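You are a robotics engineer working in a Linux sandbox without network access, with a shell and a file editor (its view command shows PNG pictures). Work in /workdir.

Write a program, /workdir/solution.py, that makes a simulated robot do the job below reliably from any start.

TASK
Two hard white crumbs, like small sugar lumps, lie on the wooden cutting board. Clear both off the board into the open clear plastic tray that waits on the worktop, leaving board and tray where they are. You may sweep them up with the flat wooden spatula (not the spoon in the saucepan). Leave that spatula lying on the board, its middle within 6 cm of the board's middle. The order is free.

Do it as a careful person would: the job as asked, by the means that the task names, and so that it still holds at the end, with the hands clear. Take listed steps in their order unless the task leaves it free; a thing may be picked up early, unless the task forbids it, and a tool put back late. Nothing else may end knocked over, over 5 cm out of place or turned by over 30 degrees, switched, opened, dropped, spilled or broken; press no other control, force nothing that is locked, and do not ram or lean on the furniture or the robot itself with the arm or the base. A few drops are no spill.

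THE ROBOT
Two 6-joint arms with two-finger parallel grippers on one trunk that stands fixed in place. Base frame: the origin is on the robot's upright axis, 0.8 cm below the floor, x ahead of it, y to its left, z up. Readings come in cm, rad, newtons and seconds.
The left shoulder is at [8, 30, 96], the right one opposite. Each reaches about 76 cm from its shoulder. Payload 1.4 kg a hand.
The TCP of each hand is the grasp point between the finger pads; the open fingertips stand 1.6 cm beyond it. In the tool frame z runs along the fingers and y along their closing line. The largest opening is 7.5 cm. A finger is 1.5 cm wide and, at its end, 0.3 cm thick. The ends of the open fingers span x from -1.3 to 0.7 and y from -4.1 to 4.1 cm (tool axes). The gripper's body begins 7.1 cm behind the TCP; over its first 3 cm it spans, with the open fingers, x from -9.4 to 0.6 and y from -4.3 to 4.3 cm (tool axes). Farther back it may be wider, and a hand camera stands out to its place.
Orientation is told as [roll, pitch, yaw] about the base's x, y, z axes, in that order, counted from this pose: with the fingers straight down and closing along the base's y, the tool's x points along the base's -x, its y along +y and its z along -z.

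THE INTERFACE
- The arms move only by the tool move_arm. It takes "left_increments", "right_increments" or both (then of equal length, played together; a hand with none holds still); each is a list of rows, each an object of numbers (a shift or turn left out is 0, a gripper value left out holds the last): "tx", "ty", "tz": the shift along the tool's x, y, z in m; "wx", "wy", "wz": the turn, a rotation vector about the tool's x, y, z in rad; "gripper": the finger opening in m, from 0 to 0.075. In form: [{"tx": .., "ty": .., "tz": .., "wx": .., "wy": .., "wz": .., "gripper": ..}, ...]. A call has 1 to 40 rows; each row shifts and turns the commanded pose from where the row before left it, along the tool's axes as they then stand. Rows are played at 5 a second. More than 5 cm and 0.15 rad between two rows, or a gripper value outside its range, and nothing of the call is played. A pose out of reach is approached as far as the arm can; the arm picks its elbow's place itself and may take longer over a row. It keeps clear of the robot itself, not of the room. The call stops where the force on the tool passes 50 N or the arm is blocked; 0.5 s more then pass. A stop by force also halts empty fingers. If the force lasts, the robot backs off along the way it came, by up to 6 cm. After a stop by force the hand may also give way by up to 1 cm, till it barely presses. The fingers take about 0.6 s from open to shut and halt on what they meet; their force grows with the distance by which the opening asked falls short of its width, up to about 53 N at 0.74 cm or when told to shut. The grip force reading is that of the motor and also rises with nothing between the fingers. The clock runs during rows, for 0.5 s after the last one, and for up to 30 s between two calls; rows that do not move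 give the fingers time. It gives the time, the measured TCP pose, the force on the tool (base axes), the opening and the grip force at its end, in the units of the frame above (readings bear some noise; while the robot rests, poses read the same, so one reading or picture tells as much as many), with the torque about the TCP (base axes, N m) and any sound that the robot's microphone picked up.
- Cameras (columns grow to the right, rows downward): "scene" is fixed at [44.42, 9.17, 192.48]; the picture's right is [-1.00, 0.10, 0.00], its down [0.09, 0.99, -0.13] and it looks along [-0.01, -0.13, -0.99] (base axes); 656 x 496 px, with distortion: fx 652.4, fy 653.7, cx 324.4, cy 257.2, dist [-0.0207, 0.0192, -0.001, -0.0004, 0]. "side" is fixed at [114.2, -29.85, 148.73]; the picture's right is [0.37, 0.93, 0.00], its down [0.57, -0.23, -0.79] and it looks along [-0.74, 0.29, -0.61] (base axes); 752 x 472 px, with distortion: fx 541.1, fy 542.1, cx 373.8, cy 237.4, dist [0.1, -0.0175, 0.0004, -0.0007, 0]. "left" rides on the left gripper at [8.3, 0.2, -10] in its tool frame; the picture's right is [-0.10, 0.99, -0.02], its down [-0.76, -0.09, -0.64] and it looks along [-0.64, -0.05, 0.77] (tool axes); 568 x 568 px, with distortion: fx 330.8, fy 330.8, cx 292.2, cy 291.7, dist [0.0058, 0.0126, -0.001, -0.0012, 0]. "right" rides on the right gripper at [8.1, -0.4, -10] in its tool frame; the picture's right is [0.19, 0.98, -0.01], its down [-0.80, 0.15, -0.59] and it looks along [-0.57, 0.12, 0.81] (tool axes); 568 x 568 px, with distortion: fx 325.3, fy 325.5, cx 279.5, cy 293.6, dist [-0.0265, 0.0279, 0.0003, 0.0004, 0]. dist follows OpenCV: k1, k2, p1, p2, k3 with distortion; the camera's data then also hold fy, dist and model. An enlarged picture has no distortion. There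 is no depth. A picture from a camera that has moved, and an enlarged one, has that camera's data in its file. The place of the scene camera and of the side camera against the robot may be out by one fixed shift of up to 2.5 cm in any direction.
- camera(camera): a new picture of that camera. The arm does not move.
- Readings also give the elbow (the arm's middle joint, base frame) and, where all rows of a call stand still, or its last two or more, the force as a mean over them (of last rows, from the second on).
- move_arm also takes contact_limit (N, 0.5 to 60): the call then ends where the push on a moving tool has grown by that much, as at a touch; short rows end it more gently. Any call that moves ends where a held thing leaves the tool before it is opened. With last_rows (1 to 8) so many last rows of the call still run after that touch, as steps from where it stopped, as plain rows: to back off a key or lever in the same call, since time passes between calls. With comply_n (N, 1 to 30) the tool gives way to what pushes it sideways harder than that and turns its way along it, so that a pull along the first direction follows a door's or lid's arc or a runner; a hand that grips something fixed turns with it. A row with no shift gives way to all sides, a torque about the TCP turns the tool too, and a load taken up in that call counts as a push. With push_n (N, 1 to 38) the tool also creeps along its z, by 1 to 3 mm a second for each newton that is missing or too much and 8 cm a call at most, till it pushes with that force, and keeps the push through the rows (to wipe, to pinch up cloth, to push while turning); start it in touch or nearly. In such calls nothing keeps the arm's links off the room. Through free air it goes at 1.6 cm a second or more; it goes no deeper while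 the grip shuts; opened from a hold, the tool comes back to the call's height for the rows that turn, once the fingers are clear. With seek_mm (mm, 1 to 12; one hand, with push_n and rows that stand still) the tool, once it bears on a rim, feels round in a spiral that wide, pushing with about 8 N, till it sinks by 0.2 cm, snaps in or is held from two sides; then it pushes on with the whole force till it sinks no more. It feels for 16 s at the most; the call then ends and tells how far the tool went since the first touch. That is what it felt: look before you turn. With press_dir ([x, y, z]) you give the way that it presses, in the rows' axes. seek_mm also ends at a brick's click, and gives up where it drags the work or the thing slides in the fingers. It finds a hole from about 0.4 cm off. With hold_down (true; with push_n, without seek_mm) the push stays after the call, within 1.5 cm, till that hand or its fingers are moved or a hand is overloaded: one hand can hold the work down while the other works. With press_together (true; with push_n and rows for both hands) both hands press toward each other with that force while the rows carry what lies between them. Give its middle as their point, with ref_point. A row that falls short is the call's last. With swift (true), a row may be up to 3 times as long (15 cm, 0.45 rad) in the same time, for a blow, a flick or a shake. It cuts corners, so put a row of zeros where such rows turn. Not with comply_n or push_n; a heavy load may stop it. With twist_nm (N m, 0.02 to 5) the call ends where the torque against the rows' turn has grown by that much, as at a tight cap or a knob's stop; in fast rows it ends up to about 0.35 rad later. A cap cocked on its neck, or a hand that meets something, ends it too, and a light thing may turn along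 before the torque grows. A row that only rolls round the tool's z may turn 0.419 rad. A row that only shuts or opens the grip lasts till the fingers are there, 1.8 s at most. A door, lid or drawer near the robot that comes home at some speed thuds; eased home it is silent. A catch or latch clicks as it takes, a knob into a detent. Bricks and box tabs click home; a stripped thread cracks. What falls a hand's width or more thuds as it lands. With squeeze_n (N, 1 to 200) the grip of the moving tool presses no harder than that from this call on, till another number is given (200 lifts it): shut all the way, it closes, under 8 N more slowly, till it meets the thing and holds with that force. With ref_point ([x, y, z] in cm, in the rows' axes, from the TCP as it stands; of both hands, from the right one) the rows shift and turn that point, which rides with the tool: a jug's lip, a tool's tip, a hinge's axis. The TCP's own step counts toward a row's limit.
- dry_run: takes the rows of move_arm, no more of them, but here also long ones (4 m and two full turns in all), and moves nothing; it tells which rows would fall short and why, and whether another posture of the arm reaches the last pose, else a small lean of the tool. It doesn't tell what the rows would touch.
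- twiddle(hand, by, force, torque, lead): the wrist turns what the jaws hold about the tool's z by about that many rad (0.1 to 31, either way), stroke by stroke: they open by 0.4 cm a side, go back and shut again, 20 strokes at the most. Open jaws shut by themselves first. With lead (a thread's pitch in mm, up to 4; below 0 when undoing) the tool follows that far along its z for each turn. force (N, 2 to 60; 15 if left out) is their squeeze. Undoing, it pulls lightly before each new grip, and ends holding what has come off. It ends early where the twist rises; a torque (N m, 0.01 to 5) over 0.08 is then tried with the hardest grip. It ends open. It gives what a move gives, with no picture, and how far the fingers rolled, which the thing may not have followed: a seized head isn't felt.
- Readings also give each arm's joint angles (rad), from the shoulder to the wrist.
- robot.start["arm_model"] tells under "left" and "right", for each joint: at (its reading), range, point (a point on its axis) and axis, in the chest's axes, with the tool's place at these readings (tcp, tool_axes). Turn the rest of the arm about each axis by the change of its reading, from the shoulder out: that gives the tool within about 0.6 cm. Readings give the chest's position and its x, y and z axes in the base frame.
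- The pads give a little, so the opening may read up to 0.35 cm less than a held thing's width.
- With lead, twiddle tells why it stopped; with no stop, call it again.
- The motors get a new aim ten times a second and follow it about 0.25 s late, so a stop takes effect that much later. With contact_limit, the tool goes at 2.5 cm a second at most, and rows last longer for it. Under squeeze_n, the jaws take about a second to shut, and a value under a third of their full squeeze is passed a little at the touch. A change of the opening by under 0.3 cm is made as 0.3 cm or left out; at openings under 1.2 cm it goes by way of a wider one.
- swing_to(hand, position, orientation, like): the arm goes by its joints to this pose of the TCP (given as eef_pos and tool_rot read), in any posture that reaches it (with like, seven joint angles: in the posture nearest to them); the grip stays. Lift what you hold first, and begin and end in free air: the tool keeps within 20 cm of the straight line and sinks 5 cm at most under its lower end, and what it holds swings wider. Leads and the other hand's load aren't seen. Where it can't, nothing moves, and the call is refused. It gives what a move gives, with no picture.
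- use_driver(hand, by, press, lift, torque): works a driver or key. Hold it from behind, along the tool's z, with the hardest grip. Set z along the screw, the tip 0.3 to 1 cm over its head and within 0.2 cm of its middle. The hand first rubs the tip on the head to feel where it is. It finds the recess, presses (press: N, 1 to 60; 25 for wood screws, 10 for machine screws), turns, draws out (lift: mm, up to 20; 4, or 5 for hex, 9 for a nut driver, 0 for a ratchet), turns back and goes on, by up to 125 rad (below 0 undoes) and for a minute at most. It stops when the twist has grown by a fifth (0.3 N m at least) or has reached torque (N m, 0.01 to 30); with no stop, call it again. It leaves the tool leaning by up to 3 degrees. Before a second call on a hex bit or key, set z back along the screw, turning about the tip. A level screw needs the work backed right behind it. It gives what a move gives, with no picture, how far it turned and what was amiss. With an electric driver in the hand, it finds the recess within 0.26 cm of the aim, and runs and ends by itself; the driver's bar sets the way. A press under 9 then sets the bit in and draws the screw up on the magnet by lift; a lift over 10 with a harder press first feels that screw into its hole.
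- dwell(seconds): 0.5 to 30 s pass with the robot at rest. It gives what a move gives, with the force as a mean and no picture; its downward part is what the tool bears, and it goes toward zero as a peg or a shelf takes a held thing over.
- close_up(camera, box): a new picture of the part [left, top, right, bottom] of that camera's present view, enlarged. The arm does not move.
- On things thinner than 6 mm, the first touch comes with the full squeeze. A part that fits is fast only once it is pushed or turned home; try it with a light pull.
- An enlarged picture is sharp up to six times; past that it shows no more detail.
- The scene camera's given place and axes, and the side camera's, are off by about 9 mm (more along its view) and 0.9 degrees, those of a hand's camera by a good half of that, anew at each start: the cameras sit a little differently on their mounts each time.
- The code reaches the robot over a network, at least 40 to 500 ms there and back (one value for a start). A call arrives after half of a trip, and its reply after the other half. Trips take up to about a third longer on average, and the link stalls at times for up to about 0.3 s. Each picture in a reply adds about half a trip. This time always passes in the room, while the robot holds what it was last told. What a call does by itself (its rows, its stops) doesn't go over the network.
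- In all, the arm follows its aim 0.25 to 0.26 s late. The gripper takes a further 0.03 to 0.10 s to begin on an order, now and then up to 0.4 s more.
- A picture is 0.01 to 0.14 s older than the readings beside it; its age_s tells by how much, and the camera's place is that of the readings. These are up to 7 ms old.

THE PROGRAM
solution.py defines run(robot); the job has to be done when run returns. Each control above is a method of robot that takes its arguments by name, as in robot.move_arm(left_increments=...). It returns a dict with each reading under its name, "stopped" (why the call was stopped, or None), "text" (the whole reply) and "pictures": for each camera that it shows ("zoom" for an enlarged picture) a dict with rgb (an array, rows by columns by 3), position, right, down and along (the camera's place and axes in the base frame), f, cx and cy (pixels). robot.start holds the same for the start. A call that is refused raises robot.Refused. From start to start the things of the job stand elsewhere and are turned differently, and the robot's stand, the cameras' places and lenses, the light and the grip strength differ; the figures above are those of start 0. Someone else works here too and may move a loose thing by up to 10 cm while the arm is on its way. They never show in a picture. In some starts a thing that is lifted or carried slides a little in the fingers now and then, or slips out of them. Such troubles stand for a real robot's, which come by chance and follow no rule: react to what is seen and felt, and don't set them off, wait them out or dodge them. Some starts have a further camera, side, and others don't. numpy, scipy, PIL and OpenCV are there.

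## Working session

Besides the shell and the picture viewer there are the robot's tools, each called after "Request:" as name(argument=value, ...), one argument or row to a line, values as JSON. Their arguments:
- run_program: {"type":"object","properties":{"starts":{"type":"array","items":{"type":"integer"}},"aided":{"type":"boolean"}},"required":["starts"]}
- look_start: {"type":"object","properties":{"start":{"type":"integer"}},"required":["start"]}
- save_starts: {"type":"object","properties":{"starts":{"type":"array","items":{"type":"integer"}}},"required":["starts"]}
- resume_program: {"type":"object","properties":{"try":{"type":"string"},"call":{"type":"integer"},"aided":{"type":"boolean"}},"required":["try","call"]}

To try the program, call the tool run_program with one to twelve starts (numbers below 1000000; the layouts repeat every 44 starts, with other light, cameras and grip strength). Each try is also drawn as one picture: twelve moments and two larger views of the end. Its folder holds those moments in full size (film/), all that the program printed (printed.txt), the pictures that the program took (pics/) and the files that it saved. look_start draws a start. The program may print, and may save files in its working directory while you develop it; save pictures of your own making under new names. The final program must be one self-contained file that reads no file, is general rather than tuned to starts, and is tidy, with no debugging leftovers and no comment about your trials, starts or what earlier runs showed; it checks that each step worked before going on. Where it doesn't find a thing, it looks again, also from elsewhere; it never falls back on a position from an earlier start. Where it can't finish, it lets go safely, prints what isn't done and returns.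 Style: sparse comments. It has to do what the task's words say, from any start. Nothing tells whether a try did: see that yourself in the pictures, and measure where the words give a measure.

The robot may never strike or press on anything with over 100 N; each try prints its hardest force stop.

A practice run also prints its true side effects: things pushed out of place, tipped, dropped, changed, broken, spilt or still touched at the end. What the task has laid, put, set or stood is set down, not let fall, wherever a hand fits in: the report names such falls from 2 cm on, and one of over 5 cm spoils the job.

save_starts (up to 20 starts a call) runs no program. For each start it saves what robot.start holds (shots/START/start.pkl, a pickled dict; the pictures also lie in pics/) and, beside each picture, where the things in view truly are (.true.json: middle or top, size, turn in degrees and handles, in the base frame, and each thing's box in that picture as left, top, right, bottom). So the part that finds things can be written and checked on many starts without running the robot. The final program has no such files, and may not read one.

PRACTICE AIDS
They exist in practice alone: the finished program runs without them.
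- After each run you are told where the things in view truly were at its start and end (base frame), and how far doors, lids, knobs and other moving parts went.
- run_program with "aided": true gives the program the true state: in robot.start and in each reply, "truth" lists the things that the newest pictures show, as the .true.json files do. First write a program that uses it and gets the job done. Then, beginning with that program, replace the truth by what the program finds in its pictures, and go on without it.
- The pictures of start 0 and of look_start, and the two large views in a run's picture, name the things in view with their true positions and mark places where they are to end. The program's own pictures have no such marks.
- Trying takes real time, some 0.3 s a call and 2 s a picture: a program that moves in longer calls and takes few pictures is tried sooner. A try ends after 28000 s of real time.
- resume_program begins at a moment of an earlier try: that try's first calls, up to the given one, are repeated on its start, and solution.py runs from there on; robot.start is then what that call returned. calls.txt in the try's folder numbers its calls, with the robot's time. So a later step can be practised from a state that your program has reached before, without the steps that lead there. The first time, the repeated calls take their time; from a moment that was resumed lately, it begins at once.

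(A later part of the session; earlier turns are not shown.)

```bash
cd /workdir && cat src/g_run.py
```

```text
# ---------------------------------------------------------------- the job

class Job(Watch):
    def hover(self, arm, q, height=HOVER, opening=None):
        self.take_turn(arm)
        if opening:
            arm.set_grip(opening)
        above = arm.raised(*arm.pose(q), height)
        arm.go(*self.space(arm).route(above), pace=0.6 if arm.held else 1, wait=2)

    def take(self, arm, thing, squeeze, widths):
        arm.set_grip(0, wait=6, squeeze_n=squeeze)
        if not widths[0] < arm.gap < widths[1]:
            arm.set_grip(CRUMB_OPENING)
            raise Setback("the fingers missed")
        arm.held = thing
        arm.grip = np.zeros(1), *(part[None] for part in arm.pose())

    def release(self, arm, opening):
        arm.check_hold()
        arm.set_grip(opening)
        arm.held, arm.load = None, NO_LOAD

    def pick_crumb(self, plan, crumb):
        arm = plan.arm
        self.hover(arm, plan.poses[-1], opening=CRUMB_OPENING)
        score, seen = refind_crumb([self.picture(arm.side)], crumb)
        if score < 0.25:
            raise Setback("the crumb is no longer there")
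        pos, rot = arm.pose(plan.poses[-1])
        arm.lower(pos + seen.top - crumb.top, rot, touch=True)
        self.take(arm, crumb, 20, (0.7, 2.8))
        self.crumbs.remove(crumb)
        arm.lift(HOVER)

    def drop_crumb(self, plan):
        arm = plan.arm
        self.hover(arm, plan.poses[0], 1.5)
        views = [self.picture(arm.side), *self.zoom(self.tray.corners(3))]
        if fit_tray(views, self.tray, 0.3)[0] < 0.19:
            raise Setback("the tray is no longer there")
        arm.lower(*arm.pose(plan.poses[-1]), touch=False)
        self.release(arm, arm.gap + 1)
        arm.go(*plan.poses[1::-1], pace=0.4)

    def set_crumb_down(self, plan):
        arm = plan.arm
        self.hover(arm, plan.poses[-1])
        self.picture(arm.side)
        arm.lower(*arm.pose(plan.poses[-1]), touch=True)
        self.release(arm, 3)

    def pick_spatula(self, plan):
        arm, spatula = plan.arm, self.spatula
        pos, rot = spatula.local(*arm.pose(plan.poses[-1]))
        self.hover(arm, plan.poses[-1], opening=HANDLE_OPENING)
        views = [self.picture(arm.side), *self.zoom(spatula.points())]
        score, seen = fit_spatula(views, spatula, [0.3, 0.3, 0, 0.015, 0, 0])
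        if score < 0.22:
            raise Setback("the spatula is no longer there")
        arm.lower(seen.middle + seen.rot @ pos, seen.rot @ rot, touch=True)
        self.take(arm, spatula, 45, (0.5, 1.8))
        arm.grip = np.zeros(1), pos[None], rot[None]
        arm.load = (spatula.shape() - HANDLE_RADIUS * UP - pos) @ rot
        arm.lift(HOVER + 1)

    def plan_laying(self, arm):
        plan = cheapest(arm, *self.layings(arm, arm.grip, self.crumbs))
        if not plan:
            raise Setback("there is no place for the spatula")
        return plan

    def sweep(self, plan, crumb):
        arm = plan.arm
        (start, _, end), (rot, _, _) = arm.pose(plan.poses)
        way = (end - start) / norm(end - start)
        self.hover(arm, plan.poses[0])
        self.picture(arm.side)
        arm.lower(start, rot, touch=False)
        for pos in np.linspace(start, end, 2 + int(norm(end - start) / 1.5)):
            arm.nudge(pos - 0.1 * UP, rot)
        arm.nudge(end - way + UP, rot)
        arm.lift(HOVER)
        crumb.top = crumb.top + end - start - RUN_UP * way
        self.hover(arm, self.plan_laying(arm).poses[-1])
        expected, self.views = self.crumbs, []
        self.picture(arm.side)
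        self.zoom(self.board.corners())
        self.sort_crumbs()
        if len(self.crumbs) != len(expected):
            self.crumbs = expected

    def lay_spatula(self, plan):
        arm = plan.arm
        self.hover(arm, plan.poses[-1])
        self.picture(arm.side)
        pos, rot = arm.pose(plan.poses[-1])
        arm.lower(pos, rot, touch=True)
        self.release(arm, HANDLE_OPENING)
        rot = rot @ arm.grip[2][0].T
        self.spatula = Spatula(pos - rot @ arm.grip[1][0], rot, self.spatula.length)

    def spatula_is_placed(self):
        offset = self.spatula.middle - self.board.top
        return norm(offset[:2]) < 5.3 and offset[2] < 1.2

    def use_held(self, arm, takers):
        if arm.held is self.spatula:
            options = []
            for crumb in self.crumbs:
                if not self.best_pinch(crumb, self.arms):
                    landings = self.landings(crumb, takers, self.spatula)
                    if plan := cheapest(arm, *self.strokes(arm, arm.grip, crumb, *landings)):
                        options.append((plan.cost, plan, crumb))
            if options:
                return self.sweep(*min(options, key=first)[1:])
            return self.lay_spatula(self.plan_laying(arm))
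        if arm in takers:
            return self.drop_crumb(takers[arm])
        if plan := self.plan_set_down(arm, *self.landings(arm.held, takers)):
            return self.set_crumb_down(plan)
        raise Setback("there is no place for the crumb")

    def best_pinch(self, crumb, arms):
        return min((self.plan_pinch(arm, crumb) for arm in arms), key=by_cost, default=None)

    def pick_next(self, takers):
        """Pick up what is needed next; tells whether anything is left that can be done."""
        options = [(self.plan_pinch(arm, crumb), crumb) for crumb in self.crumbs for arm in takers]
        options = [(plan.cost + takers[plan.arm].cost, plan, crumb) for plan, crumb in options if plan]
        if options:
            self.pick_crumb(*min(options, key=first)[1:])
            return True
        for crumb in self.crumbs if takers else []:
            if plan := self.best_pinch(crumb, self.arms):
                self.pick_crumb(plan, crumb)
                return True
        for crumb in self.crumbs if takers else []:
            landings = self.landings(crumb, takers, self.spatula)
            if plan := min((self.plan_grip(arm, crumb, landings) for arm in self.arms), key=by_cost):
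                self.pick_spatula(plan)
                return True
        if not self.spatula_is_placed():
            if plan := min(map(self.plan_grip, self.arms), key=by_cost):
                self.pick_spatula(plan)
                return True
        return False

    def takers(self):
        """The arms that reach the tray, each with its way into it."""
        return {plan.arm: plan for plan in map(self.plan_drop, self.arms) if plan}

    def cycle(self):
        arm = self.active
        if arm:
            arm.check_hold()
            if arm.pose()[0][2] < self.middle[2] + 8:
                arm.lift(HOVER)
        if not (arm and arm.held and arm.held is self.spatula):
            self.observe()
        if not any(arm.held for arm in self.arms) and not self.pick_next(self.takers()):
            return False
        for arm in self.arms:
            for _ in range(6):
                if arm.held:
                    arm.check_hold()
                    self.use_held(arm, self.takers())
        return True


def run(robot):
    job = Job(robot)
    for arm in job.arms:
        arm.rise()
    for _ in range(14):
        try:
            if not job.cycle():
                break
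        except Setback as setback:
            print(f"Looking again: {setback}.")
    job.take_turn(None)
```

```bash
cd /workdir && cat src/f_job.py src/e_plan.py
```

```text
# ---------------------------------------------------------------- looking

class Watch(Scene):
    """Keeps the scene up to date from pictures."""

    def __init__(self, robot):
        self.link = Link(robot)
        super().__init__([Arm(self.link, side) for side in SIDES])
        self.cameras = {camera: View(camera, picture, robot.start)
                        for camera, picture in robot.start["pictures"].items()}
        self.fixed = [camera for camera in ("scene", "side") if camera in self.cameras]
        self.active = self.chart = None
        self.views = []

    def take_turn(self, arm):
        """Fold the arm that is out, unless it is this one, and face this one to the work."""
        out = self.active
        if out is arm:
            return
        if out:
            heading = bearing(self.middle - out.shoulder)
            out.go(*self.space(out).route(out.fold_at(heading)), out.fold_at(out.home))
            out.anchor()
        self.active = arm
        if arm:
            arm.go(arm.fold_at(bearing(self.middle - arm.shoulder)))

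    def picture(self, camera, box=None):
        view = self.link.picture(camera, box)
        if self.chart:
            self.chart.add(view)
            if camera in SIDES:
                self.arms[SIDES.index(camera)].offset = view.offset
            view.mask_arms({arm.side: arm.offset for arm in self.arms}, 8)
        self.views.append(view)
        return view

    def look(self, target, roll, distance=38, arm=None):
        arm = arm or min(self.arms, key=lambda arm: (
            not arm.held, norm(arm.shoulder - target) - 12 * (arm is self.active)))
        self.take_turn(arm)
        space = self.space(arm)
        goal = space.viewpoint(self.cameras[arm.side].mount, target, distance, roll)
        arm.go(*space.route(goal), wait=2, grip=0)
        return self.picture(arm.side)

    def zoom(self, points):
        """Close-ups of some points from the fixed cameras."""
        views = []
        for camera in self.fixed:
            whole = self.cameras[camera]
            pixels, size = whole.project(points), np.array(whole.rgb.shape[1::-1])
            low, high = (pixels.min(0) - 25).clip(0, size), (pixels.max(0) + 25).clip(0, size)
            if (high - low).min() > 40:
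                views.append(self.picture(camera, [int(v) for v in (*low, *high)]))
        return views

    def scan(self):
        """Find the crumbs roughly, from the fixed cameras and the folded hands."""
        self.chart = self.board = None
        self.views = []
        scene = [self.picture(camera) for camera in self.fixed][0]
        watched = scene.hit(scene.centre + scene.focal * [0, 0.15], WORK_HEIGHT)[0]
        for pan in (0, 0.6, -0.6):
            for arm in self.arms:
                arm.go(arm.fold_at(bearing(watched - arm.shoulder) + pan), wait=2)
                self.picture(arm.side)
                arm.go(arm.fold_at(arm.home))
            support, middle = guess_crumbs(self.views)
            if support > 0.7:
                return middle
        raise Setback("the crumbs were not found")

    def survey(self):
        """Find the board, and calibrate arms and cameras on views of it from many sides."""
        self.take_turn(None)
        self.middle = self.scan()
        early = list(self.views)
        near, far = sorted(self.arms, key=lambda arm: norm(arm.shoulder - self.middle))
        view = self.look(self.middle, 1.9, arm=near)
        self.middle = guess_crumbs(self.views)[1]
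        self.chart = chart = Chart(self.middle, view)
        for roll in (0, -1.9):
            self.look(chart.middle, roll, arm=near)
        self.board = board = find_board(chart)
        grid = plane_grid(board.top, 20, 2.2)
        chart.marks = grid[board.inset(grid) > 2.5]
        for roll, distance in ((-1.9, 48), (0.8, 24), (1.9, 48)):
            self.look(board.top, roll, distance, near)
        self.look(board.top * [0.8, 0.8, 1], 1.9, 44, near)
        self.take_turn(None)
        self.zoom(board.corners())
        if norm(far.shoulder - self.middle) < 90:
            for roll, distance in ((1.9, 44), (0.3, 44), (-0.5, 24), (-1.9, 44)):
                self.look(chart.middle, roll, distance, far)
        for view in chart.views:
            chart.match(view, 0.6, 0.08)
        chart.solve()
        self.board = find_board(chart)
        for view in early:
            view.place(chart.errors[view.camera])
        chart.settled = True

    def locate(self, name, find, known, least):
        """Find a thing. At a new place it counts only after a closer look."""
        for attempt in range(5):
            score, thing = max(find(self.views, self.board, [known] if known else []), key=first)
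            if known and score > least and norm(thing.middle - known.middle) < 3:
                return thing
            known = thing
            for roll in (1.9, -1.9):
                self.look(thing.middle, roll, 36 + 4 * attempt)
            if attempt:
                self.look(self.board.top + rz(attempt * np.pi / 2) @ [-20, 0, 0], -1.9, 45)
        raise Setback(f"the {name} was not found")

    def sort_crumbs(self):
        crumbs = find_crumbs(self.views, self.board, self.tray)
        self.cleared = [crumb for crumb in crumbs if self.tray.inset(crumb.top) > 1]
        self.crumbs = [crumb for crumb in crumbs if crumb not in self.cleared]
        return len(crumbs)

    def observe(self):
        if self.chart and self.chart.settled:
            self.views = []
            things = [thing for thing in (self.tray, self.spatula) if thing] or [self.board]
            for thing, roll in zip(things + things[::-1], (1.9, 1.9, -1.9, -1.9)):
                self.look(0.7 * thing.middle + 0.3 * self.board.top, roll)
            self.take_turn(None)
            self.zoom(np.vstack([self.board.corners(), *(thing.corners() for thing in things)]))
            if not any(view in self.chart.views for view in self.views):
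                self.survey()
        else:
            self.survey()
        self.tray = self.locate("tray", find_tray, self.tray, 0.3)
        self.spatula = self.locate("spatula", find_spatula, self.spatula, 0.42)
        if not self.ground.size:
            self.ground = self.spatula.points()
        for thing, roll in itertools.product((self.tray, self.board), (0, 1.2)):
            if self.sort_crumbs() == 2:
                break
            self.look(thing.middle, roll, 30)


# ---------------------------------------------------------------- planning

PAD = np.array([-0.05, 0.0, 1.1])
HOVER, RUN_UP, CRUMB_OPENING, HANDLE_OPENING = 3.5, 1.8, 4.2, 3.2


@dataclass
class Plan:
    arm: Arm
    cost: float
    poses: np.ndarray

    def __bool__(self):
        return bool(self.cost < np.inf)


def cheapest(arm, costs, poses):
    return Plan(arm, costs.min(), poses[costs.argmin()])


def around(point, surface, rot, gap):
    """The TCP with the pads around a point and the lowest fingertip on a surface."""
    z, back, front, thick = FINGER[0]
    tips = xyz([back, front], [[-gap / 2 - thick], [gap / 2 + thick]], z).reshape(-1, 3)
    pos = point - rot @ PAD
    upward = UP - rot[..., 1] * rot[..., 2:, 1]
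    rise = surface - (rot[..., 2, :] @ tips.T).min(-1) - pos[..., 2]
    return pos + upward * (rise / upward[..., 2])[..., None]


def from_above(pos, height=1.5, count=2):
    return np.linspace(pos + xyz(0, 0, height), pos, count, axis=-2)


class Scene:
    """What is known of the things, and the moves that follow from it."""

    def __init__(self, arms):
        self.arms = arms
        self.middle = self.board = self.tray = self.spatula = None
        self.ground = NO_LOAD
        self.crumbs, self.cleared = [], []

    def on_board(self, thing):
        return self.board.inset(thing.middle) > 0

    def space(self, arm, *handled):
        """The space of an arm, in which the things that it handles are no obstacles."""
        other = self.arms[arm is self.arms[0]]
        if not self.board:
            ground = Box(self.middle, 0, np.full(2, 8), 0).corners()
            return Space(arm, other, self.middle[2] + 1, ground)
        if not (self.tray and self.spatula):
            return Space(arm, other, self.board.top[2], self.board.corners(1))
        ground = np.vstack([self.board.corners(), self.tray.corners(), self.ground])
        lying = [thing.points() for thing in (self.spatula, *self.crumbs, *self.cleared)
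                 if thing not in (arm.held, other.held, *handled)]
        return Space(arm, other, self.board.foot[2], ground, [self.board], self.tray,
                     np.vstack([NO_LOAD, *lying]))

    def pinches(self, space, feet, count, misfit=lambda heading, tilt: 0):
        shape = len(feet), count
        heading = bearing(feet - space.arm.shoulder)[:, None] + RANDOM.normal(0, 0.5, shape)
        heading += (uniform(size=shape) < 0.3) * uniform(-2, 2, shape)
        tilt = RANDOM.triangular(-0.4, 0.8, 0.9, shape)
        rot = pointing(heading, tilt)
        pos = around(feet[:, None], feet[:, 2:], rot, CRUMB_OPENING)
        cost = 2 * (tilt - 0.1) ** 2 + misfit(heading, tilt)
        return space.best(from_above(pos), rot, cost, CRUMB_OPENING)

    def plan_pinch(self, arm, crumb):
        def askew(heading, _):
            return 3 * np.sin(2 * (heading - crumb.yaw)) ** 2

        return cheapest(arm, *self.pinches(self.space(arm, crumb), crumb.foot[None], 6000, askew))

    def plan_drop(self, arm):
        """A way down into the tray that ends as near to its floor as the hand can go."""
        shape, tray = (1, 40000), self.tray
        fall = (tray.height + 2.5) * uniform(size=shape) ** 1.5
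        spot = xyz(*uniform(-1, 1, (2, *shape))) * [*(tray.half - 2.4), 0] @ rz(tray.yaw).T
        spot = tray.foot + spot + xyz(0, 0, 1.4 + fall)
        heading = bearing(spot - arm.shoulder) + RANDOM.normal(0, 0.4, shape)
        rot = pointing(heading, uniform(0, 1.5, shape), RANDOM.normal(0, 0.6, shape))
        pos = spot - rot @ PAD
        cost = fall + tightness(tray.inset(spot, 2), 2.3, 4.3)
        cost += tightness(-abs(rot[..., 2, 1]), -0.55, 0)
        for crumb in self.cleared:
            cost += tightness(norm((spot - crumb.top)[..., :2]), -1, 5)
        height = np.maximum(tray.top[2] + 2.5 - spot[..., 2], 0.5)
        return cheapest(arm, *self.space(arm).best(from_above(pos, height, 3), rot, cost, 2.7))

    def free_spots(self):
        """Spots on the board and the worktop, with a cost for being near an edge."""
        board = self.board
        spots = board.foot + plane_grid(np.zeros(3), 36, 1.5).reshape(-1, 3) @ rz(board.yaw).T
        inset = board.inset(spots)
        spots[inset > 0, 2] = board.top[2]
        beside = np.minimum(-self.tray.inset(spots), self.space(self.arms[0]).on_ground(spots))
        margin = np.minimum(abs(inset), beside)
        cost = tightness(margin, 2.2, 5.5) + tightness(norm(spots - board.top), -1, 8)
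        return spots[cost < np.inf], cost[cost < np.inf]

    def landings(self, crumb, takers, tool=None):
        """Spots to carry a crumb to, or to push it to with a tool, and the cost from there on."""
        spots, cost = self.free_spots()
        onward = [self.pinches(self.space(arm, crumb, tool), spots, 150)[0]
                  + 4 * (arm not in takers) for arm in (self.arms if tool else takers)]
        cost += np.min(onward + [norm(spots - arm.shoulder) - 30 for arm in takers], 0)
        for other in self.crumbs:
            if other is not crumb:
                cost += tightness(norm(spots - other.foot), 4.5, 8)
        usable = (cost < np.inf) & (abs(spots[:, 2] - crumb.foot[2]) < (1 if tool else np.inf))
        return spots[usable], cost[usable]

    def plan_set_down(self, arm, spots, costs):
        def tipped(_, tilt):
            return 8 * (tilt + np.arcsin(arm.grip[2][0, 2, 0])) ** 2

        own, poses = self.pinches(self.space(arm), spots, 150, tipped)
        return cheapest(arm, own + costs, poses)

    def grips(self, arm):
        """Ways to take the handle: their costs, and the tool's poses in the spatula's frame."""
        spatula = self.spatula
        along, heading, tilt = (v.reshape(-1, 1) for v in np.meshgrid(
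            np.arange(-0.37, 0.2, 0.06), [0, np.pi], np.arange(-0.3, 0.8, 0.15)))
        roll = np.linspace(-0.45, 0.45, 13)
        rot = spatula.rot @ rx(roll) @ pointing(heading, tilt)
        point = spatula.middle + spatula.length * along[..., None] * spatula.rot[:, 0]
        pos = around(point, point[..., 2] - HANDLE_RADIUS, rot, 2 * HANDLE_RADIUS)
        cost = 8 * (along - 0.05) ** 2 + 3 * tilt ** 2 + 60 * roll ** 2
        cost, q = self.space(arm, spatula).best(from_above(pos), rot, cost, HANDLE_OPENING)
        return cost[cost < np.inf], *spatula.local(*arm.pose(q[cost < np.inf, -1]))

    def tool_moves(self, space, grips, middles, turns, cost, give=3):
        """For each grip, the best of some straight moves of the spatula."""
        way = np.linspace(middles[:, :1], middles[:, -1:], middles.shape[1] ** 2, axis=1)
        points = way + (self.spatula.shape() @ turns.swapaxes(1, 2))[:, None]
        cost = cost + tightness(space.room(points, give).min((1, 2)), 0.5, 3)
        keep = np.argsort(cost)[None, :2500]
        found = [space.best(middles[keep] + (turns[keep] @ pos)[:, :, None], turns[keep] @ rot,
                            cost[keep] + own, 2) for own, pos, rot in zip(*grips)]
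        return [np.concatenate(column) for column in zip(*found)]

    def layings(self, arm, grips, crumbs):
        count, board = 3000, self.board
        offset = RANDOM.exponential(2.5, count)
        toward = rz(RANDOM.normal(bearing(arm.shoulder - board.top), 1.1, count))
        middles = board.top + apply(toward, xyz(offset, 0, HANDLE_RADIUS))
        turns = rz(uniform(0, 2 * np.pi, count))
        points = middles[:, None] + self.spatula.shape() @ turns.swapaxes(1, 2)
        cost = (offset / 2.2) ** 2 + 15 * (offset > 4.4) + tightness(board.inset(middles), 4, 6)
        cost += 0.3 * (1 - board.inset(points)).clip(0).sum(1)
        for crumb in crumbs:
            approach = np.linspace(crumb.foot, 0.75 * crumb.foot + 0.25 * arm.shoulder, 5)
            apart = norm((points[:, :, None] - approach)[..., :2]).min(1)
            cost += 3 * tightness(apart[:, 0], 2, 6) + tightness(apart.min(1), -1, 5)
        space = self.space(arm, self.spatula)
        return self.tool_moves(space, grips, from_above(middles), turns, cost)

    def strokes(self, arm, grips, crumb, spots, costs):
        """Strokes that push a crumb to one of some spots, with the side of blade or handle."""
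        count, length = 6000, self.spatula.length
        chance = np.exp((costs.min() - costs) / 6)
        pick = RANDOM.choice(len(spots), count, p=chance / chance.sum())
        push = (spots[pick] - crumb.foot) * [1, 1, 0]
        way = push / norm(push)[:, None]
        side, end = RANDOM.choice([-1, 1], (2, count))
        hook, roll = uniform(0, 0.35, count), uniform(0, 1, count) ** 2
        turns = rz(bearing(push) - side * (np.pi / 2 + end * hook)) @ ry(0.07 * end)
        turns = turns @ rx(-side * roll)
        edge = np.where(end[:, None] > 0, length * xyz(0.41, side * BLADE_HALF_WIDTH),
                        xyz(3.2 - length / 2, side * HANDLE_RADIUS))
        middle = crumb.foot - apply(turns, edge) - crumb.half[0] * way
        lowest = (self.spatula.shape() @ turns[:, 2].T - self.spatula.thickness()[:, None]).min(0)
        middle[:, 2] = crumb.foot[2] - lowest
        middles = np.linspace(middle - RUN_UP * way, middle + push, 3, axis=1)
        cost = costs[pick] + 0.1 * norm(push) + 20 * hook ** 2 + roll + 1.5 * (end < 0)
        space, give = self.space(arm, self.spatula, crumb), 3 if self.on_board(crumb) else 1
        return self.tool_moves(space, grips, middles, turns, cost, give)

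    def plan_grip(self, arm, crumb=None, landings=None):
        """A grip that serves to lay the spatula on the board, and first to sweep a crumb."""
        costs, *grips = self.grips(arm)
        if not len(costs):
            return Plan(arm, np.inf, NO_LOAD)
        laid = self.layings(arm, (costs, *grips), [])[0]
        if crumb:
            costs = np.minimum(laid, costs + 10 + 0.1 * laid)
            costs = self.strokes(arm, (costs, *grips), crumb, *landings)[0]
        else:
            costs = laid
        pos, rot = self.spatula.middle + grips[0] @ self.spatula.rot.T, self.spatula.rot @ grips[1]
        return cheapest(arm, costs, inverse(arm.side, pos, rot)[:, None])
```

```bash
cd /workdir && cat src/a_geom.py src/d_move.py
```

```text
"""Clear two crumbs from a cutting board into a tray and leave the spatula on the board.

The arms and cameras are calibrated on the grain of the board. After that the program
repeats one cycle: look, choose the next step, plan it by sampling, do it, check it.
Lengths are in cm and angles in rad.
"""
import functools
import itertools
from dataclasses import dataclass, replace
from operator import attrgetter, itemgetter

import cv2
import numpy as np
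from scipy.spatial import ConvexHull
from scipy.spatial.transform import Rotation

SIDES = ("left", "right")
SHOULDER = {"left": np.array([6.0, 30.0, 96.0]), "right": np.array([6.0, -30.0, 96.0])}
SHOULDER_OFFSET, UPPER_ARM, WRIST_LINK = 2.0, 26.4, 7.39
FOREARM, ELBOW_BEND = np.hypot(6, 24.5), np.arctan2(6, 24.5)
WRIST_TO_TCP = np.array([4.39, 0.0, 16.65])
JOINT_MIN = np.array([-2.58, -1.535, ELBOW_BEND + 0.15, -1.535, -1.535, -2.059])
JOINT_MAX = np.array([2.58, 2.059, 3.05, 1.535, 1.535, 2.059])
FOLDED = np.array([0.0, -0.45, 1.4, 1.32, 0.0, 0.0])
# Sections of a finger in the tool frame: z, least x, greatest x, thickness.
FINGER = np.array([[1.6, -0.9, 0.5, 0.3], [0.5, -1.8, 0.6, 0.5], [-0.6, -2.8, 0.7, 0.8],
                   [-1.6, -3.8, 0.8, 1.2], [-2.6, -4.8, 0.9, 1.6], [-3.6, -7.0, 1.0, 2.2],
                   [-4.6, -9.2, 1.0, 2.8]])
UP = np.array([0.0, 0.0, 1.0])
RANDOM = np.random.default_rng(0)
uniform, first, by_cost = RANDOM.uniform, itemgetter(0), attrgetter("cost")


class Setback(Exception):
    """A step did not work, so the scene has to be looked at again."""


# ---------------------------------------------------------------- geometry

def turn(axis, angle):
    angle = np.asarray(angle, float)
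    i, j = (axis + 1) % 3, (axis + 2) % 3
    rot = np.zeros(angle.shape + (3, 3))
    rot[..., axis, axis] = 1
    rot[..., i, i] = rot[..., j, j] = np.cos(angle)
    rot[..., j, i] = np.sin(angle)
    rot[..., i, j] = -rot[..., j, i]
    return rot


def rx(angle):
    return turn(0, angle)


def ry(angle):
    return turn(1, angle)


def rz(angle):
    return turn(2, angle)


def apply(rot, vector):
    return np.einsum("...ij,...j->...i", rot, vector)


def norm(vector):
    return np.linalg.norm(vector, axis=-1)


def xyz(x, y, z=0.0):
    return np.stack(np.broadcast_arrays(x, y, z), -1).astype(float)


def bearing(vector):
    return np.arctan2(vector[..., 1], vector[..., 0])


def pointing(heading, tilt, roll=0.0):
    """Tool axes with the fingers tilted from straight down toward a heading."""
    return rz(heading) @ ry(np.pi - tilt) @ rz(roll)


def plane_grid(middle, half, step):
    ticks = np.arange(-half, half + step / 2, step)
    return middle + xyz(*np.meshgrid(ticks, ticks))


@dataclass(eq=False)
class Box:
    """An upright box, given by the middle of its top."""
    top: np.ndarray
    yaw: float
    half: np.ndarray
    height: float

    @property
    def foot(self):
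        return self.top - UP * self.height

    @property
    def middle(self):
        return self.top - UP * self.height / 2

    def overhang(self, points):
        return np.abs((points - self.top) @ rz(self.yaw))[..., :2] - self.half

    def inset(self, points, rounding=0.0):
        out = self.overhang(points) + rounding
        return rounding - norm(np.maximum(out, 0)) - np.minimum(out.max(-1), 0)

    def distance(self, points):
        out = np.concatenate([self.overhang(points), points[..., 2:] - self.top[2]], -1)
        return norm(np.maximum(out, 0)) + np.minimum(out.max(-1), 0)

    def points(self):
        return self.middle[None]

    def corners(self, margin=0.0):
        x, y = self.half + margin
        return self.top + xyz([x, -x, -x, x], [y, y, -y, -y]) @ rz(self.yaw).T


# ---------------------------------------------------------------- kinematics

def joint_angles(side, readings):
    q = readings[side + "_joint angles"]
    sign = 1 if side == "right" else -1
    return np.array([sign * q[0], q[1], q[3], q[4], sign * (q[5] - np.pi / 2), sign * q[6]])


def skeleton(side, q):
    """The elbow, both wrist joints and the TCP, and the tool's axes."""
    swing = rz(q[..., 0])
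    pitch = np.cumsum(q[..., 1:4], -1) - [0, ELBOW_BEND, 0]
    links = xyz(np.sin(pitch), 0, np.cos(pitch)) * [[UPPER_ARM], [FOREARM], [WRIST_LINK]]
    chain = np.cumsum(links, -2) + [SHOULDER_OFFSET, 0, 0]
    chain = SHOULDER[side] + apply(swing[..., None, :, :], chain)
    rot = swing @ ry(pitch[..., 2]) @ rx(q[..., 4]) @ rz(q[..., 5])
    tcp = chain[..., 2, :] + rot @ WRIST_TO_TCP
    return np.concatenate([chain, tcp[..., None, :]], -2), rot


def forward(side, q):
    chain, rot = skeleton(side, q)
    return chain[..., 3, :], rot


def inverse(side, pos, rot):
    wrist = pos - rot @ WRIST_TO_TCP - SHOULDER[side]
    swing = bearing(wrist)
    local = rz(-swing) @ rot
    pitch = np.arctan2(local[..., 0, 2], local[..., 2, 2]) % (2 * np.pi)
    out = norm(wrist[..., :2]) - SHOULDER_OFFSET - WRIST_LINK * np.sin(pitch)
    up = wrist[..., 2] - WRIST_LINK * np.cos(pitch)
    cosine = (out ** 2 + up ** 2 - UPPER_ARM ** 2 - FOREARM ** 2) / (2 * UPPER_ARM * FOREARM)
    bend = np.arccos(np.clip(cosine, -1, 1))
    lift = np.arctan2(out, up) - np.arctan2(np.sin(bend), UPPER_ARM / FOREARM + np.cos(bend))
    elbow = bend + ELBOW_BEND
    return np.stack([swing, lift, elbow, pitch - lift - elbow,
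                     np.arcsin(np.clip(-local[..., 1, 2], -1, 1)),
                     np.arctan2(local[..., 1, 0], local[..., 1, 1])], -1)


def arm_parts(side, q, gap):
    """Convex point sets that together cover an arm."""
    chain, rot = skeleton(side, q)
    z, back, front, thick = FINGER.T
    hand = [np.vstack([xyz(x, sign * (gap / 2 + y), z) for x in (back, front) for y in (0, thick)])
            for sign in (-1, 1)]
    hand.append(np.array(list(itertools.product((-9.4, 1), (-6, 6), (-4.6, -9)))))
    hand.append(np.array(list(itertools.product((-8, 10.5), (-2.5, 2.5), (-9.5, -13)))))
    ball = 5.5 * np.vstack([np.eye(3), -np.eye(3)])
    joints = [SHOULDER[side], *chain[:3], chain[2] + 6 * rot[:, 2]]
    links = [np.vstack([a + ball, b + ball]) for a, b in itertools.pairwise(joints)]
    return [chain[3] + part @ rot.T for part in hand] + links


# ---------------------------------------------------------------- moving

FLAT_CLUTTER, LOW_CLUTTER, TALL_CLUTTER, HEADROOM = 3.0, 7.0, 27.0, 60.0
NO_LOAD = np.zeros((0, 3))


class Link:
    """The robot, with its newest readings."""

    def __init__(self, robot):
        self.robot = robot
        self.readings = dict(robot.start)

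    def call(self, name, **arguments):
        try:
            reply = getattr(self.robot, name)(**arguments)
        except self.robot.Refused as refusal:
            raise Setback(f"{name} was refused: {refusal}") from refusal
        self.readings.update(reply)
        return reply

    def picture(self, camera, box=None):
        if box is None:
            picture = self.call("camera", camera=camera)["pictures"][camera]
        else:
            picture = self.call("close_up", camera=camera, box=box)["pictures"]["zoom"]
        return View(camera, picture, self.readings)


class Arm:
    """One arm. Its joint angles are the read ones plus the calibrated offset."""

    def __init__(self, link, side):
        self.link, self.side, self.shoulder = link, side, SHOULDER[side]
        self.command = joint_angles(side, link.readings)
        self.home = self.command[0]
        self.offset = np.zeros(6)
        self.held = self.grip = None
        self.load = NO_LOAD

    @property
    def q(self):
        return joint_angles(self.side, self.link.readings) + self.offset

    @property
    def gap(self):
        return self.link.readings[self.side + "_finger_gap"]

    def pose(self, q=None):
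        return forward(self.side, self.q if q is None else q)

    def limits(self):
        """The joint angles that can be commanded and that stay off the joints' own stops."""
        return JOINT_MIN + self.offset.clip(0.04), JOINT_MAX + self.offset.clip(None, -0.04)

    def reach(self, pos, rot):
        """The joint angles for poses, and the least angle that is left to a joint's limit."""
        q, (low, high) = inverse(self.side, pos, rot), self.limits()
        return q, np.minimum(q - low - [0, 0, 0.08, 0, 0, 0], high - q).min(-1)

    def raised(self, pos, rot, height):
        """The joint angles above poses, drawn back where elbow or wrist would reach a limit."""
        pos, (low, high) = pos + np.multiply.outer(height, UP), self.limits()
        back = (self.shoulder - pos) * [1, 1, 0]
        for _ in range(30):
            q = inverse(self.side, pos, rot)
            short = (q[..., 2] < low[2] + 0.02) | (q[..., 3] > high[3]) & (q[..., 1] > 0.4)
            if not short.any():
                break
            pos = pos + 0.3 * back * (short / norm(back))[..., None]
        return q.clip(low, high)

    def play(self, commands, pace=1.0, grip=None, wait=0, **options):
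        corners = np.clip([self.command, *commands], JOINT_MIN, JOINT_MAX)
        corners[0] = self.command
        path = np.vstack([np.linspace(a, b, 200) for a, b in itertools.pairwise(corners)])
        pos, rot = self.pose(path)
        turns = Rotation.from_matrix(rot[:-1].swapaxes(1, 2) @ rot[1:]).magnitude()
        effort = np.max([norm(np.diff(pos, axis=0)) / 4, turns / 0.12,
                         np.abs(np.diff(path, axis=0)).max(1) / 0.16], 0)
        effort = np.r_[0, np.cumsum(effort + 1e-9)] / pace
        count = np.arange(int(effort[-1] + 0.8 * min(effort[-1], 2)) + 1) + 1
        speed = np.minimum(1, 0.4 * np.minimum(count, count[::-1]))
        stops = np.cumsum(np.r_[0, speed, np.zeros(wait)]) * effort[-1] / speed.sum()
        pos, rot = self.pose(np.column_stack([np.interp(stops, effort, j) for j in path.T]))
        back = rot[:-1].swapaxes(1, 2)
        steps = np.hstack([apply(back, np.diff(pos, axis=0)) / 100,
                           Rotation.from_matrix(back @ rot[1:]).as_rotvec()])
        fingers = {} if grip is None else {"gripper": float(grip) / 100}
        rows = [dict(zip(("tx", "ty", "tz", "wx", "wy", "wz"), step), **fingers)
                for step in steps.tolist()]
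        self.command = corners[-1]
        for done in range(0, len(rows), 40):
            part = {self.side + "_increments": rows[done:done + 40]}
            stopped = self.link.call("move_arm", **part, **options)["stopped"]
            if stopped:
                self.command = self.q - self.offset
                raise Setback(f"the {self.side} arm was stopped: {stopped}")

    def go(self, *waypoints, **options):
        self.play([q - self.offset for q in waypoints], **options)

    def lag(self):
        return self.pose(self.command + self.offset)[0] - self.pose()[0]

    def nudge(self, pos, rot):
        """A short move that makes up for the lag of the soft joints."""
        self.go(self.raised(pos + self.lag().clip(-1.6, 1.6) * [0.7, 0.7, 1], rot, 0), pace=0.4)

    def lower(self, pos, rot, touch):
        """Come down to a pose in shrinking steps, or on until the fingers bear on a surface."""
        for _ in range(12):
            height = self.pose()[0][2] - pos[2]
            if height < (-1.1 if touch else 0.25) or -self.lag()[2] > 0.6 + height.clip(0, 0.9):
                break
            self.nudge(pos + (height - max(height / 3, 0.5)) * UP, rot)
        if height > 1.5:
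            raise Setback(f"something is under the {self.side} hand")

    def lift(self, height):
        self.go(self.raised(*self.pose(), height), pace=0.4)

    def set_grip(self, opening, wait=3, **options):
        self.play([self.command], grip=opening, wait=wait, **options)

    def check_hold(self):
        if self.held and self.gap < 0.4:
            self.held, self.load = None, NO_LOAD
            raise Setback(f"the {self.side} hand has lost its hold")

    def fold_at(self, heading):
        return np.r_[heading, FOLDED[1:]] + self.offset

    def anchor(self):
        """Give the present command as an absolute pose, so that increments start from it."""
        pos, rot = self.pose(self.command)
        angles = Rotation.from_matrix(rot @ ry(np.pi)).as_euler("xyz")
        self.link.call("swing_to", hand=self.side, position=pos.tolist(),
                       orientation=angles.tolist(),
                       like=self.link.readings[self.side + "_joint angles"])

    def rise(self):
        """From the starting pose, which may hang beside the worktop, to the folded one."""
        pos, rot = self.pose()
        near = self.shoulder + rz(self.home) @ [22, 0, max(pos[2] - self.shoulder[2], 4)]
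        self.go(*inverse(self.side, np.linspace(pos, near, 4), rot), self.fold_at(self.home),
                grip=0, squeeze_n=20)
        self.anchor()


def tightness(value, least, ample):
    """A cost that is nil for an ample value and endless below the least one."""
    return np.where(value > least, 3 * ((ample - value) / (ample - least)).clip(0) ** 2, np.inf)


class Space:
    """What one arm keeps clear of. Beyond the ground that is known, clutter is assumed."""

    def __init__(self, arm, other, worktop, ground, solids=(), tray=None, lying=NO_LOAD):
        self.arm, self.worktop, self.solids, self.tray = arm, worktop, solids, tray
        self.ground = ConvexHull(ground[:, :2]).equations
        self.lane = ConvexHull(np.vstack([ground, arm.shoulder])[:, :2]).equations
        chain = np.vstack([other.shoulder, skeleton(other.side, other.fold_at(other.home))[0]])
        posts = [shoulder + z * UP for shoulder in SHOULDER.values() for z in (-6, 4)]
        robot = np.vstack([chain, (chain[1:] + chain[:-1]) / 2, posts])
        self.balls = np.vstack([robot, lying])
        self.radii = np.r_[np.full(len(robot), 8.0), np.full(len(lying), 1.0)]

    def on_ground(self, points):
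        return -(xyz(points[..., 0], points[..., 1], 1) @ self.ground.T).max(-1)

    def room(self, points, give=0.0):
        """The free distance around points, which may come nearer to surfaces by `give`."""
        if points.size > 30000 and len(points) > 1:
            return np.concatenate([self.room(part, give) for part in np.array_split(points, 2)])
        above = points[..., 2] - self.worktop
        flat = xyz(points[..., 0], points[..., 1], 1)
        near = norm((points - self.arm.shoulder)[..., :2]) - 25
        off_lane = np.minimum((flat @ self.lane.T).max(-1), near)
        rooms = [above + give, np.maximum(HEADROOM - above, -near),
                 np.maximum(above - FLAT_CLUTTER, 6 + self.on_ground(points)),
                 np.maximum(above - LOW_CLUTTER, 4 - off_lane),
                 np.maximum(above - TALL_CLUTTER, 7 - off_lane)]
        rooms += [solid.distance(points + xyz(0, 0, give)) for solid in self.solids]
        if self.tray:
            over = points[..., 2] - self.tray.top[2]
            inset = self.tray.inset(points, 2)
            wall = np.maximum(-0.3 - inset, inset - 0.8 + 0.15 * over.clip(None, 0))
            rooms.append(np.hypot(wall.clip(0), over.clip(0)))
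        squares = (points ** 2).sum(-1)[..., None] + (self.balls ** 2).sum(1)
        rooms.append((np.sqrt(abs(squares - 2 * points @ self.balls.T)) - self.radii).min(-1))
        return np.min(rooms, 0)

    def clearance(self, q, gap, load=NO_LOAD, resting=False):
        """The least room around the hand and its load. Resting fingertips may touch a surface."""
        z, back, front, thick = FINGER.T
        fingers = [xyz(x, sign * (gap / 2 + thick), z) for x in (back, front) for sign in (-1, 1)]
        plate = list(itertools.product((-9.4, -6, -2.5, 1), (-4.4, 0, 4.4), [-5.6]))
        bulk = np.array([[9, 0, -11.1, 1.6], [5, 0, -11.3, 0.9], [1.5, 0, -11.3, 0.9],
                         [-4.4, 0, -11, 3], [-4.4, 0, -17, 3.5], [-4.4, 0, -23, 4]])
        hand = np.vstack([*fingers, plate, load, bulk[:, :3]])
        radii = np.r_[np.zeros(len(hand) - len(bulk)), bulk[:, 3]]
        pos, rot = self.arm.pose(q)
        points = pos[..., None, :] + hand @ rot.swapaxes(-1, -2)
        return (self.room(points, resting * (0.7 * hand[:, 2] + 1.1).clip(0)) - radii).min(-1)

    def best(self, pos, rot, cost, gap):
        """For each row of sampled moves, the least cost and the joint angles of that move.

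        A move is a list of positions with one orientation."""
        q, spare = self.arm.reach(pos, rot[..., None, :, :])
        cost = cost + tightness(spare.min(-1), 0.02, 0.25)
        total = np.full(cost.shape, np.inf)
        for columns in np.array_split(np.argsort(cost), 1 + cost.size // 1000, axis=1):
            hopeful = np.take_along_axis(cost, columns, 1) < total.min(1, keepdims=True) - 0.2
            if not hopeful.any():
                break
            batch = np.nonzero(hopeful)[0], columns[hopeful]
            room = self.clearance(q[batch], gap, resting=True).min(-1)
            total[batch] = cost[batch] + tightness(room, 0.5, 2)
        return total.min(1), q[np.arange(len(q)), total.argmin(1)]

    def route(self, goal):
        """Waypoints from where the arm is to a goal, by a short way with room to spare."""
        arm = self.arm
        ends = np.array([arm.q, goal])
        least = min(0.6, self.clearance(ends, arm.gap, arm.load).min() - 0.1)
        for count, rise, scatter in ((60, 7, 0.0), (200, 16, 0.12), (500, 25, 0.35)):
            heights = uniform(0, rise, (count, 2))
            vias = arm.raised(*arm.pose(ends), heights)
            vias += uniform(0, 0.3, (count, 2, 1)) * (vias[:, ::-1] - vias)
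            vias = (vias + RANDOM.normal(0, scatter, vias.shape)).clip(*arm.limits())
            stops = [ends[0], vias[:, 0], vias[:, 1], ends[1]]
            path = np.concatenate([np.linspace(a, b, n, axis=1) for (a, b), n
                                   in zip(itertools.pairwise(stops), (10, 30, 10))], 1)
            room = self.clearance(path, arm.gap, arm.load)
            steps = norm(np.diff(arm.pose(path)[0], axis=1)) + 5 * norm(np.diff(path, axis=1))
            cost = (steps * (1 + (3 - room[:, 1:]).clip(0) ** 2)).sum(1)
            cost[room.min(1) < least] = np.inf
            if np.isfinite(cost.min()):
                return [*vias[cost.argmin()], goal]
        raise Setback(f"the {arm.side} arm has no free way")

    def viewpoint(self, mount, target, distance, roll):
        """Joint angles that show a target beside the fingers, with the wrist near a roll."""
        count, arm = 30000, self.arm
        slant = uniform(0, 1.2, count)
        away = distance * uniform(0.8, 1.7, count)
        heading = bearing(target - arm.shoulder) + RANDOM.normal(0, 0.7, count)
        sight = pointing(heading, slant, uniform(-2.6, 2.6, count))
        aim = Rotation.align_vectors([UP], [mount[1] @ [0, -0.3, 1]])[0].as_matrix()
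        rot = sight @ aim
        q, spare = arm.reach(target - sight[:, :, 2] * away[:, None] - rot @ mount[0], rot)
        cost = 20 * slant + abs(away - distance) + 10 * abs(q[:, 5] - roll) + 2 * abs(q[:, 4])
        q = q[spare > 0.03][np.argsort(cost[spare > 0.03])[:3000]]
        fit = (self.clearance(q, arm.gap) > 2) & (arm.pose(q)[0][:, 2] > self.worktop + 11)
        if not fit.any():
            raise Setback(f"the {arm.side} hand has no view")
        return q[fit.argmax()]
```

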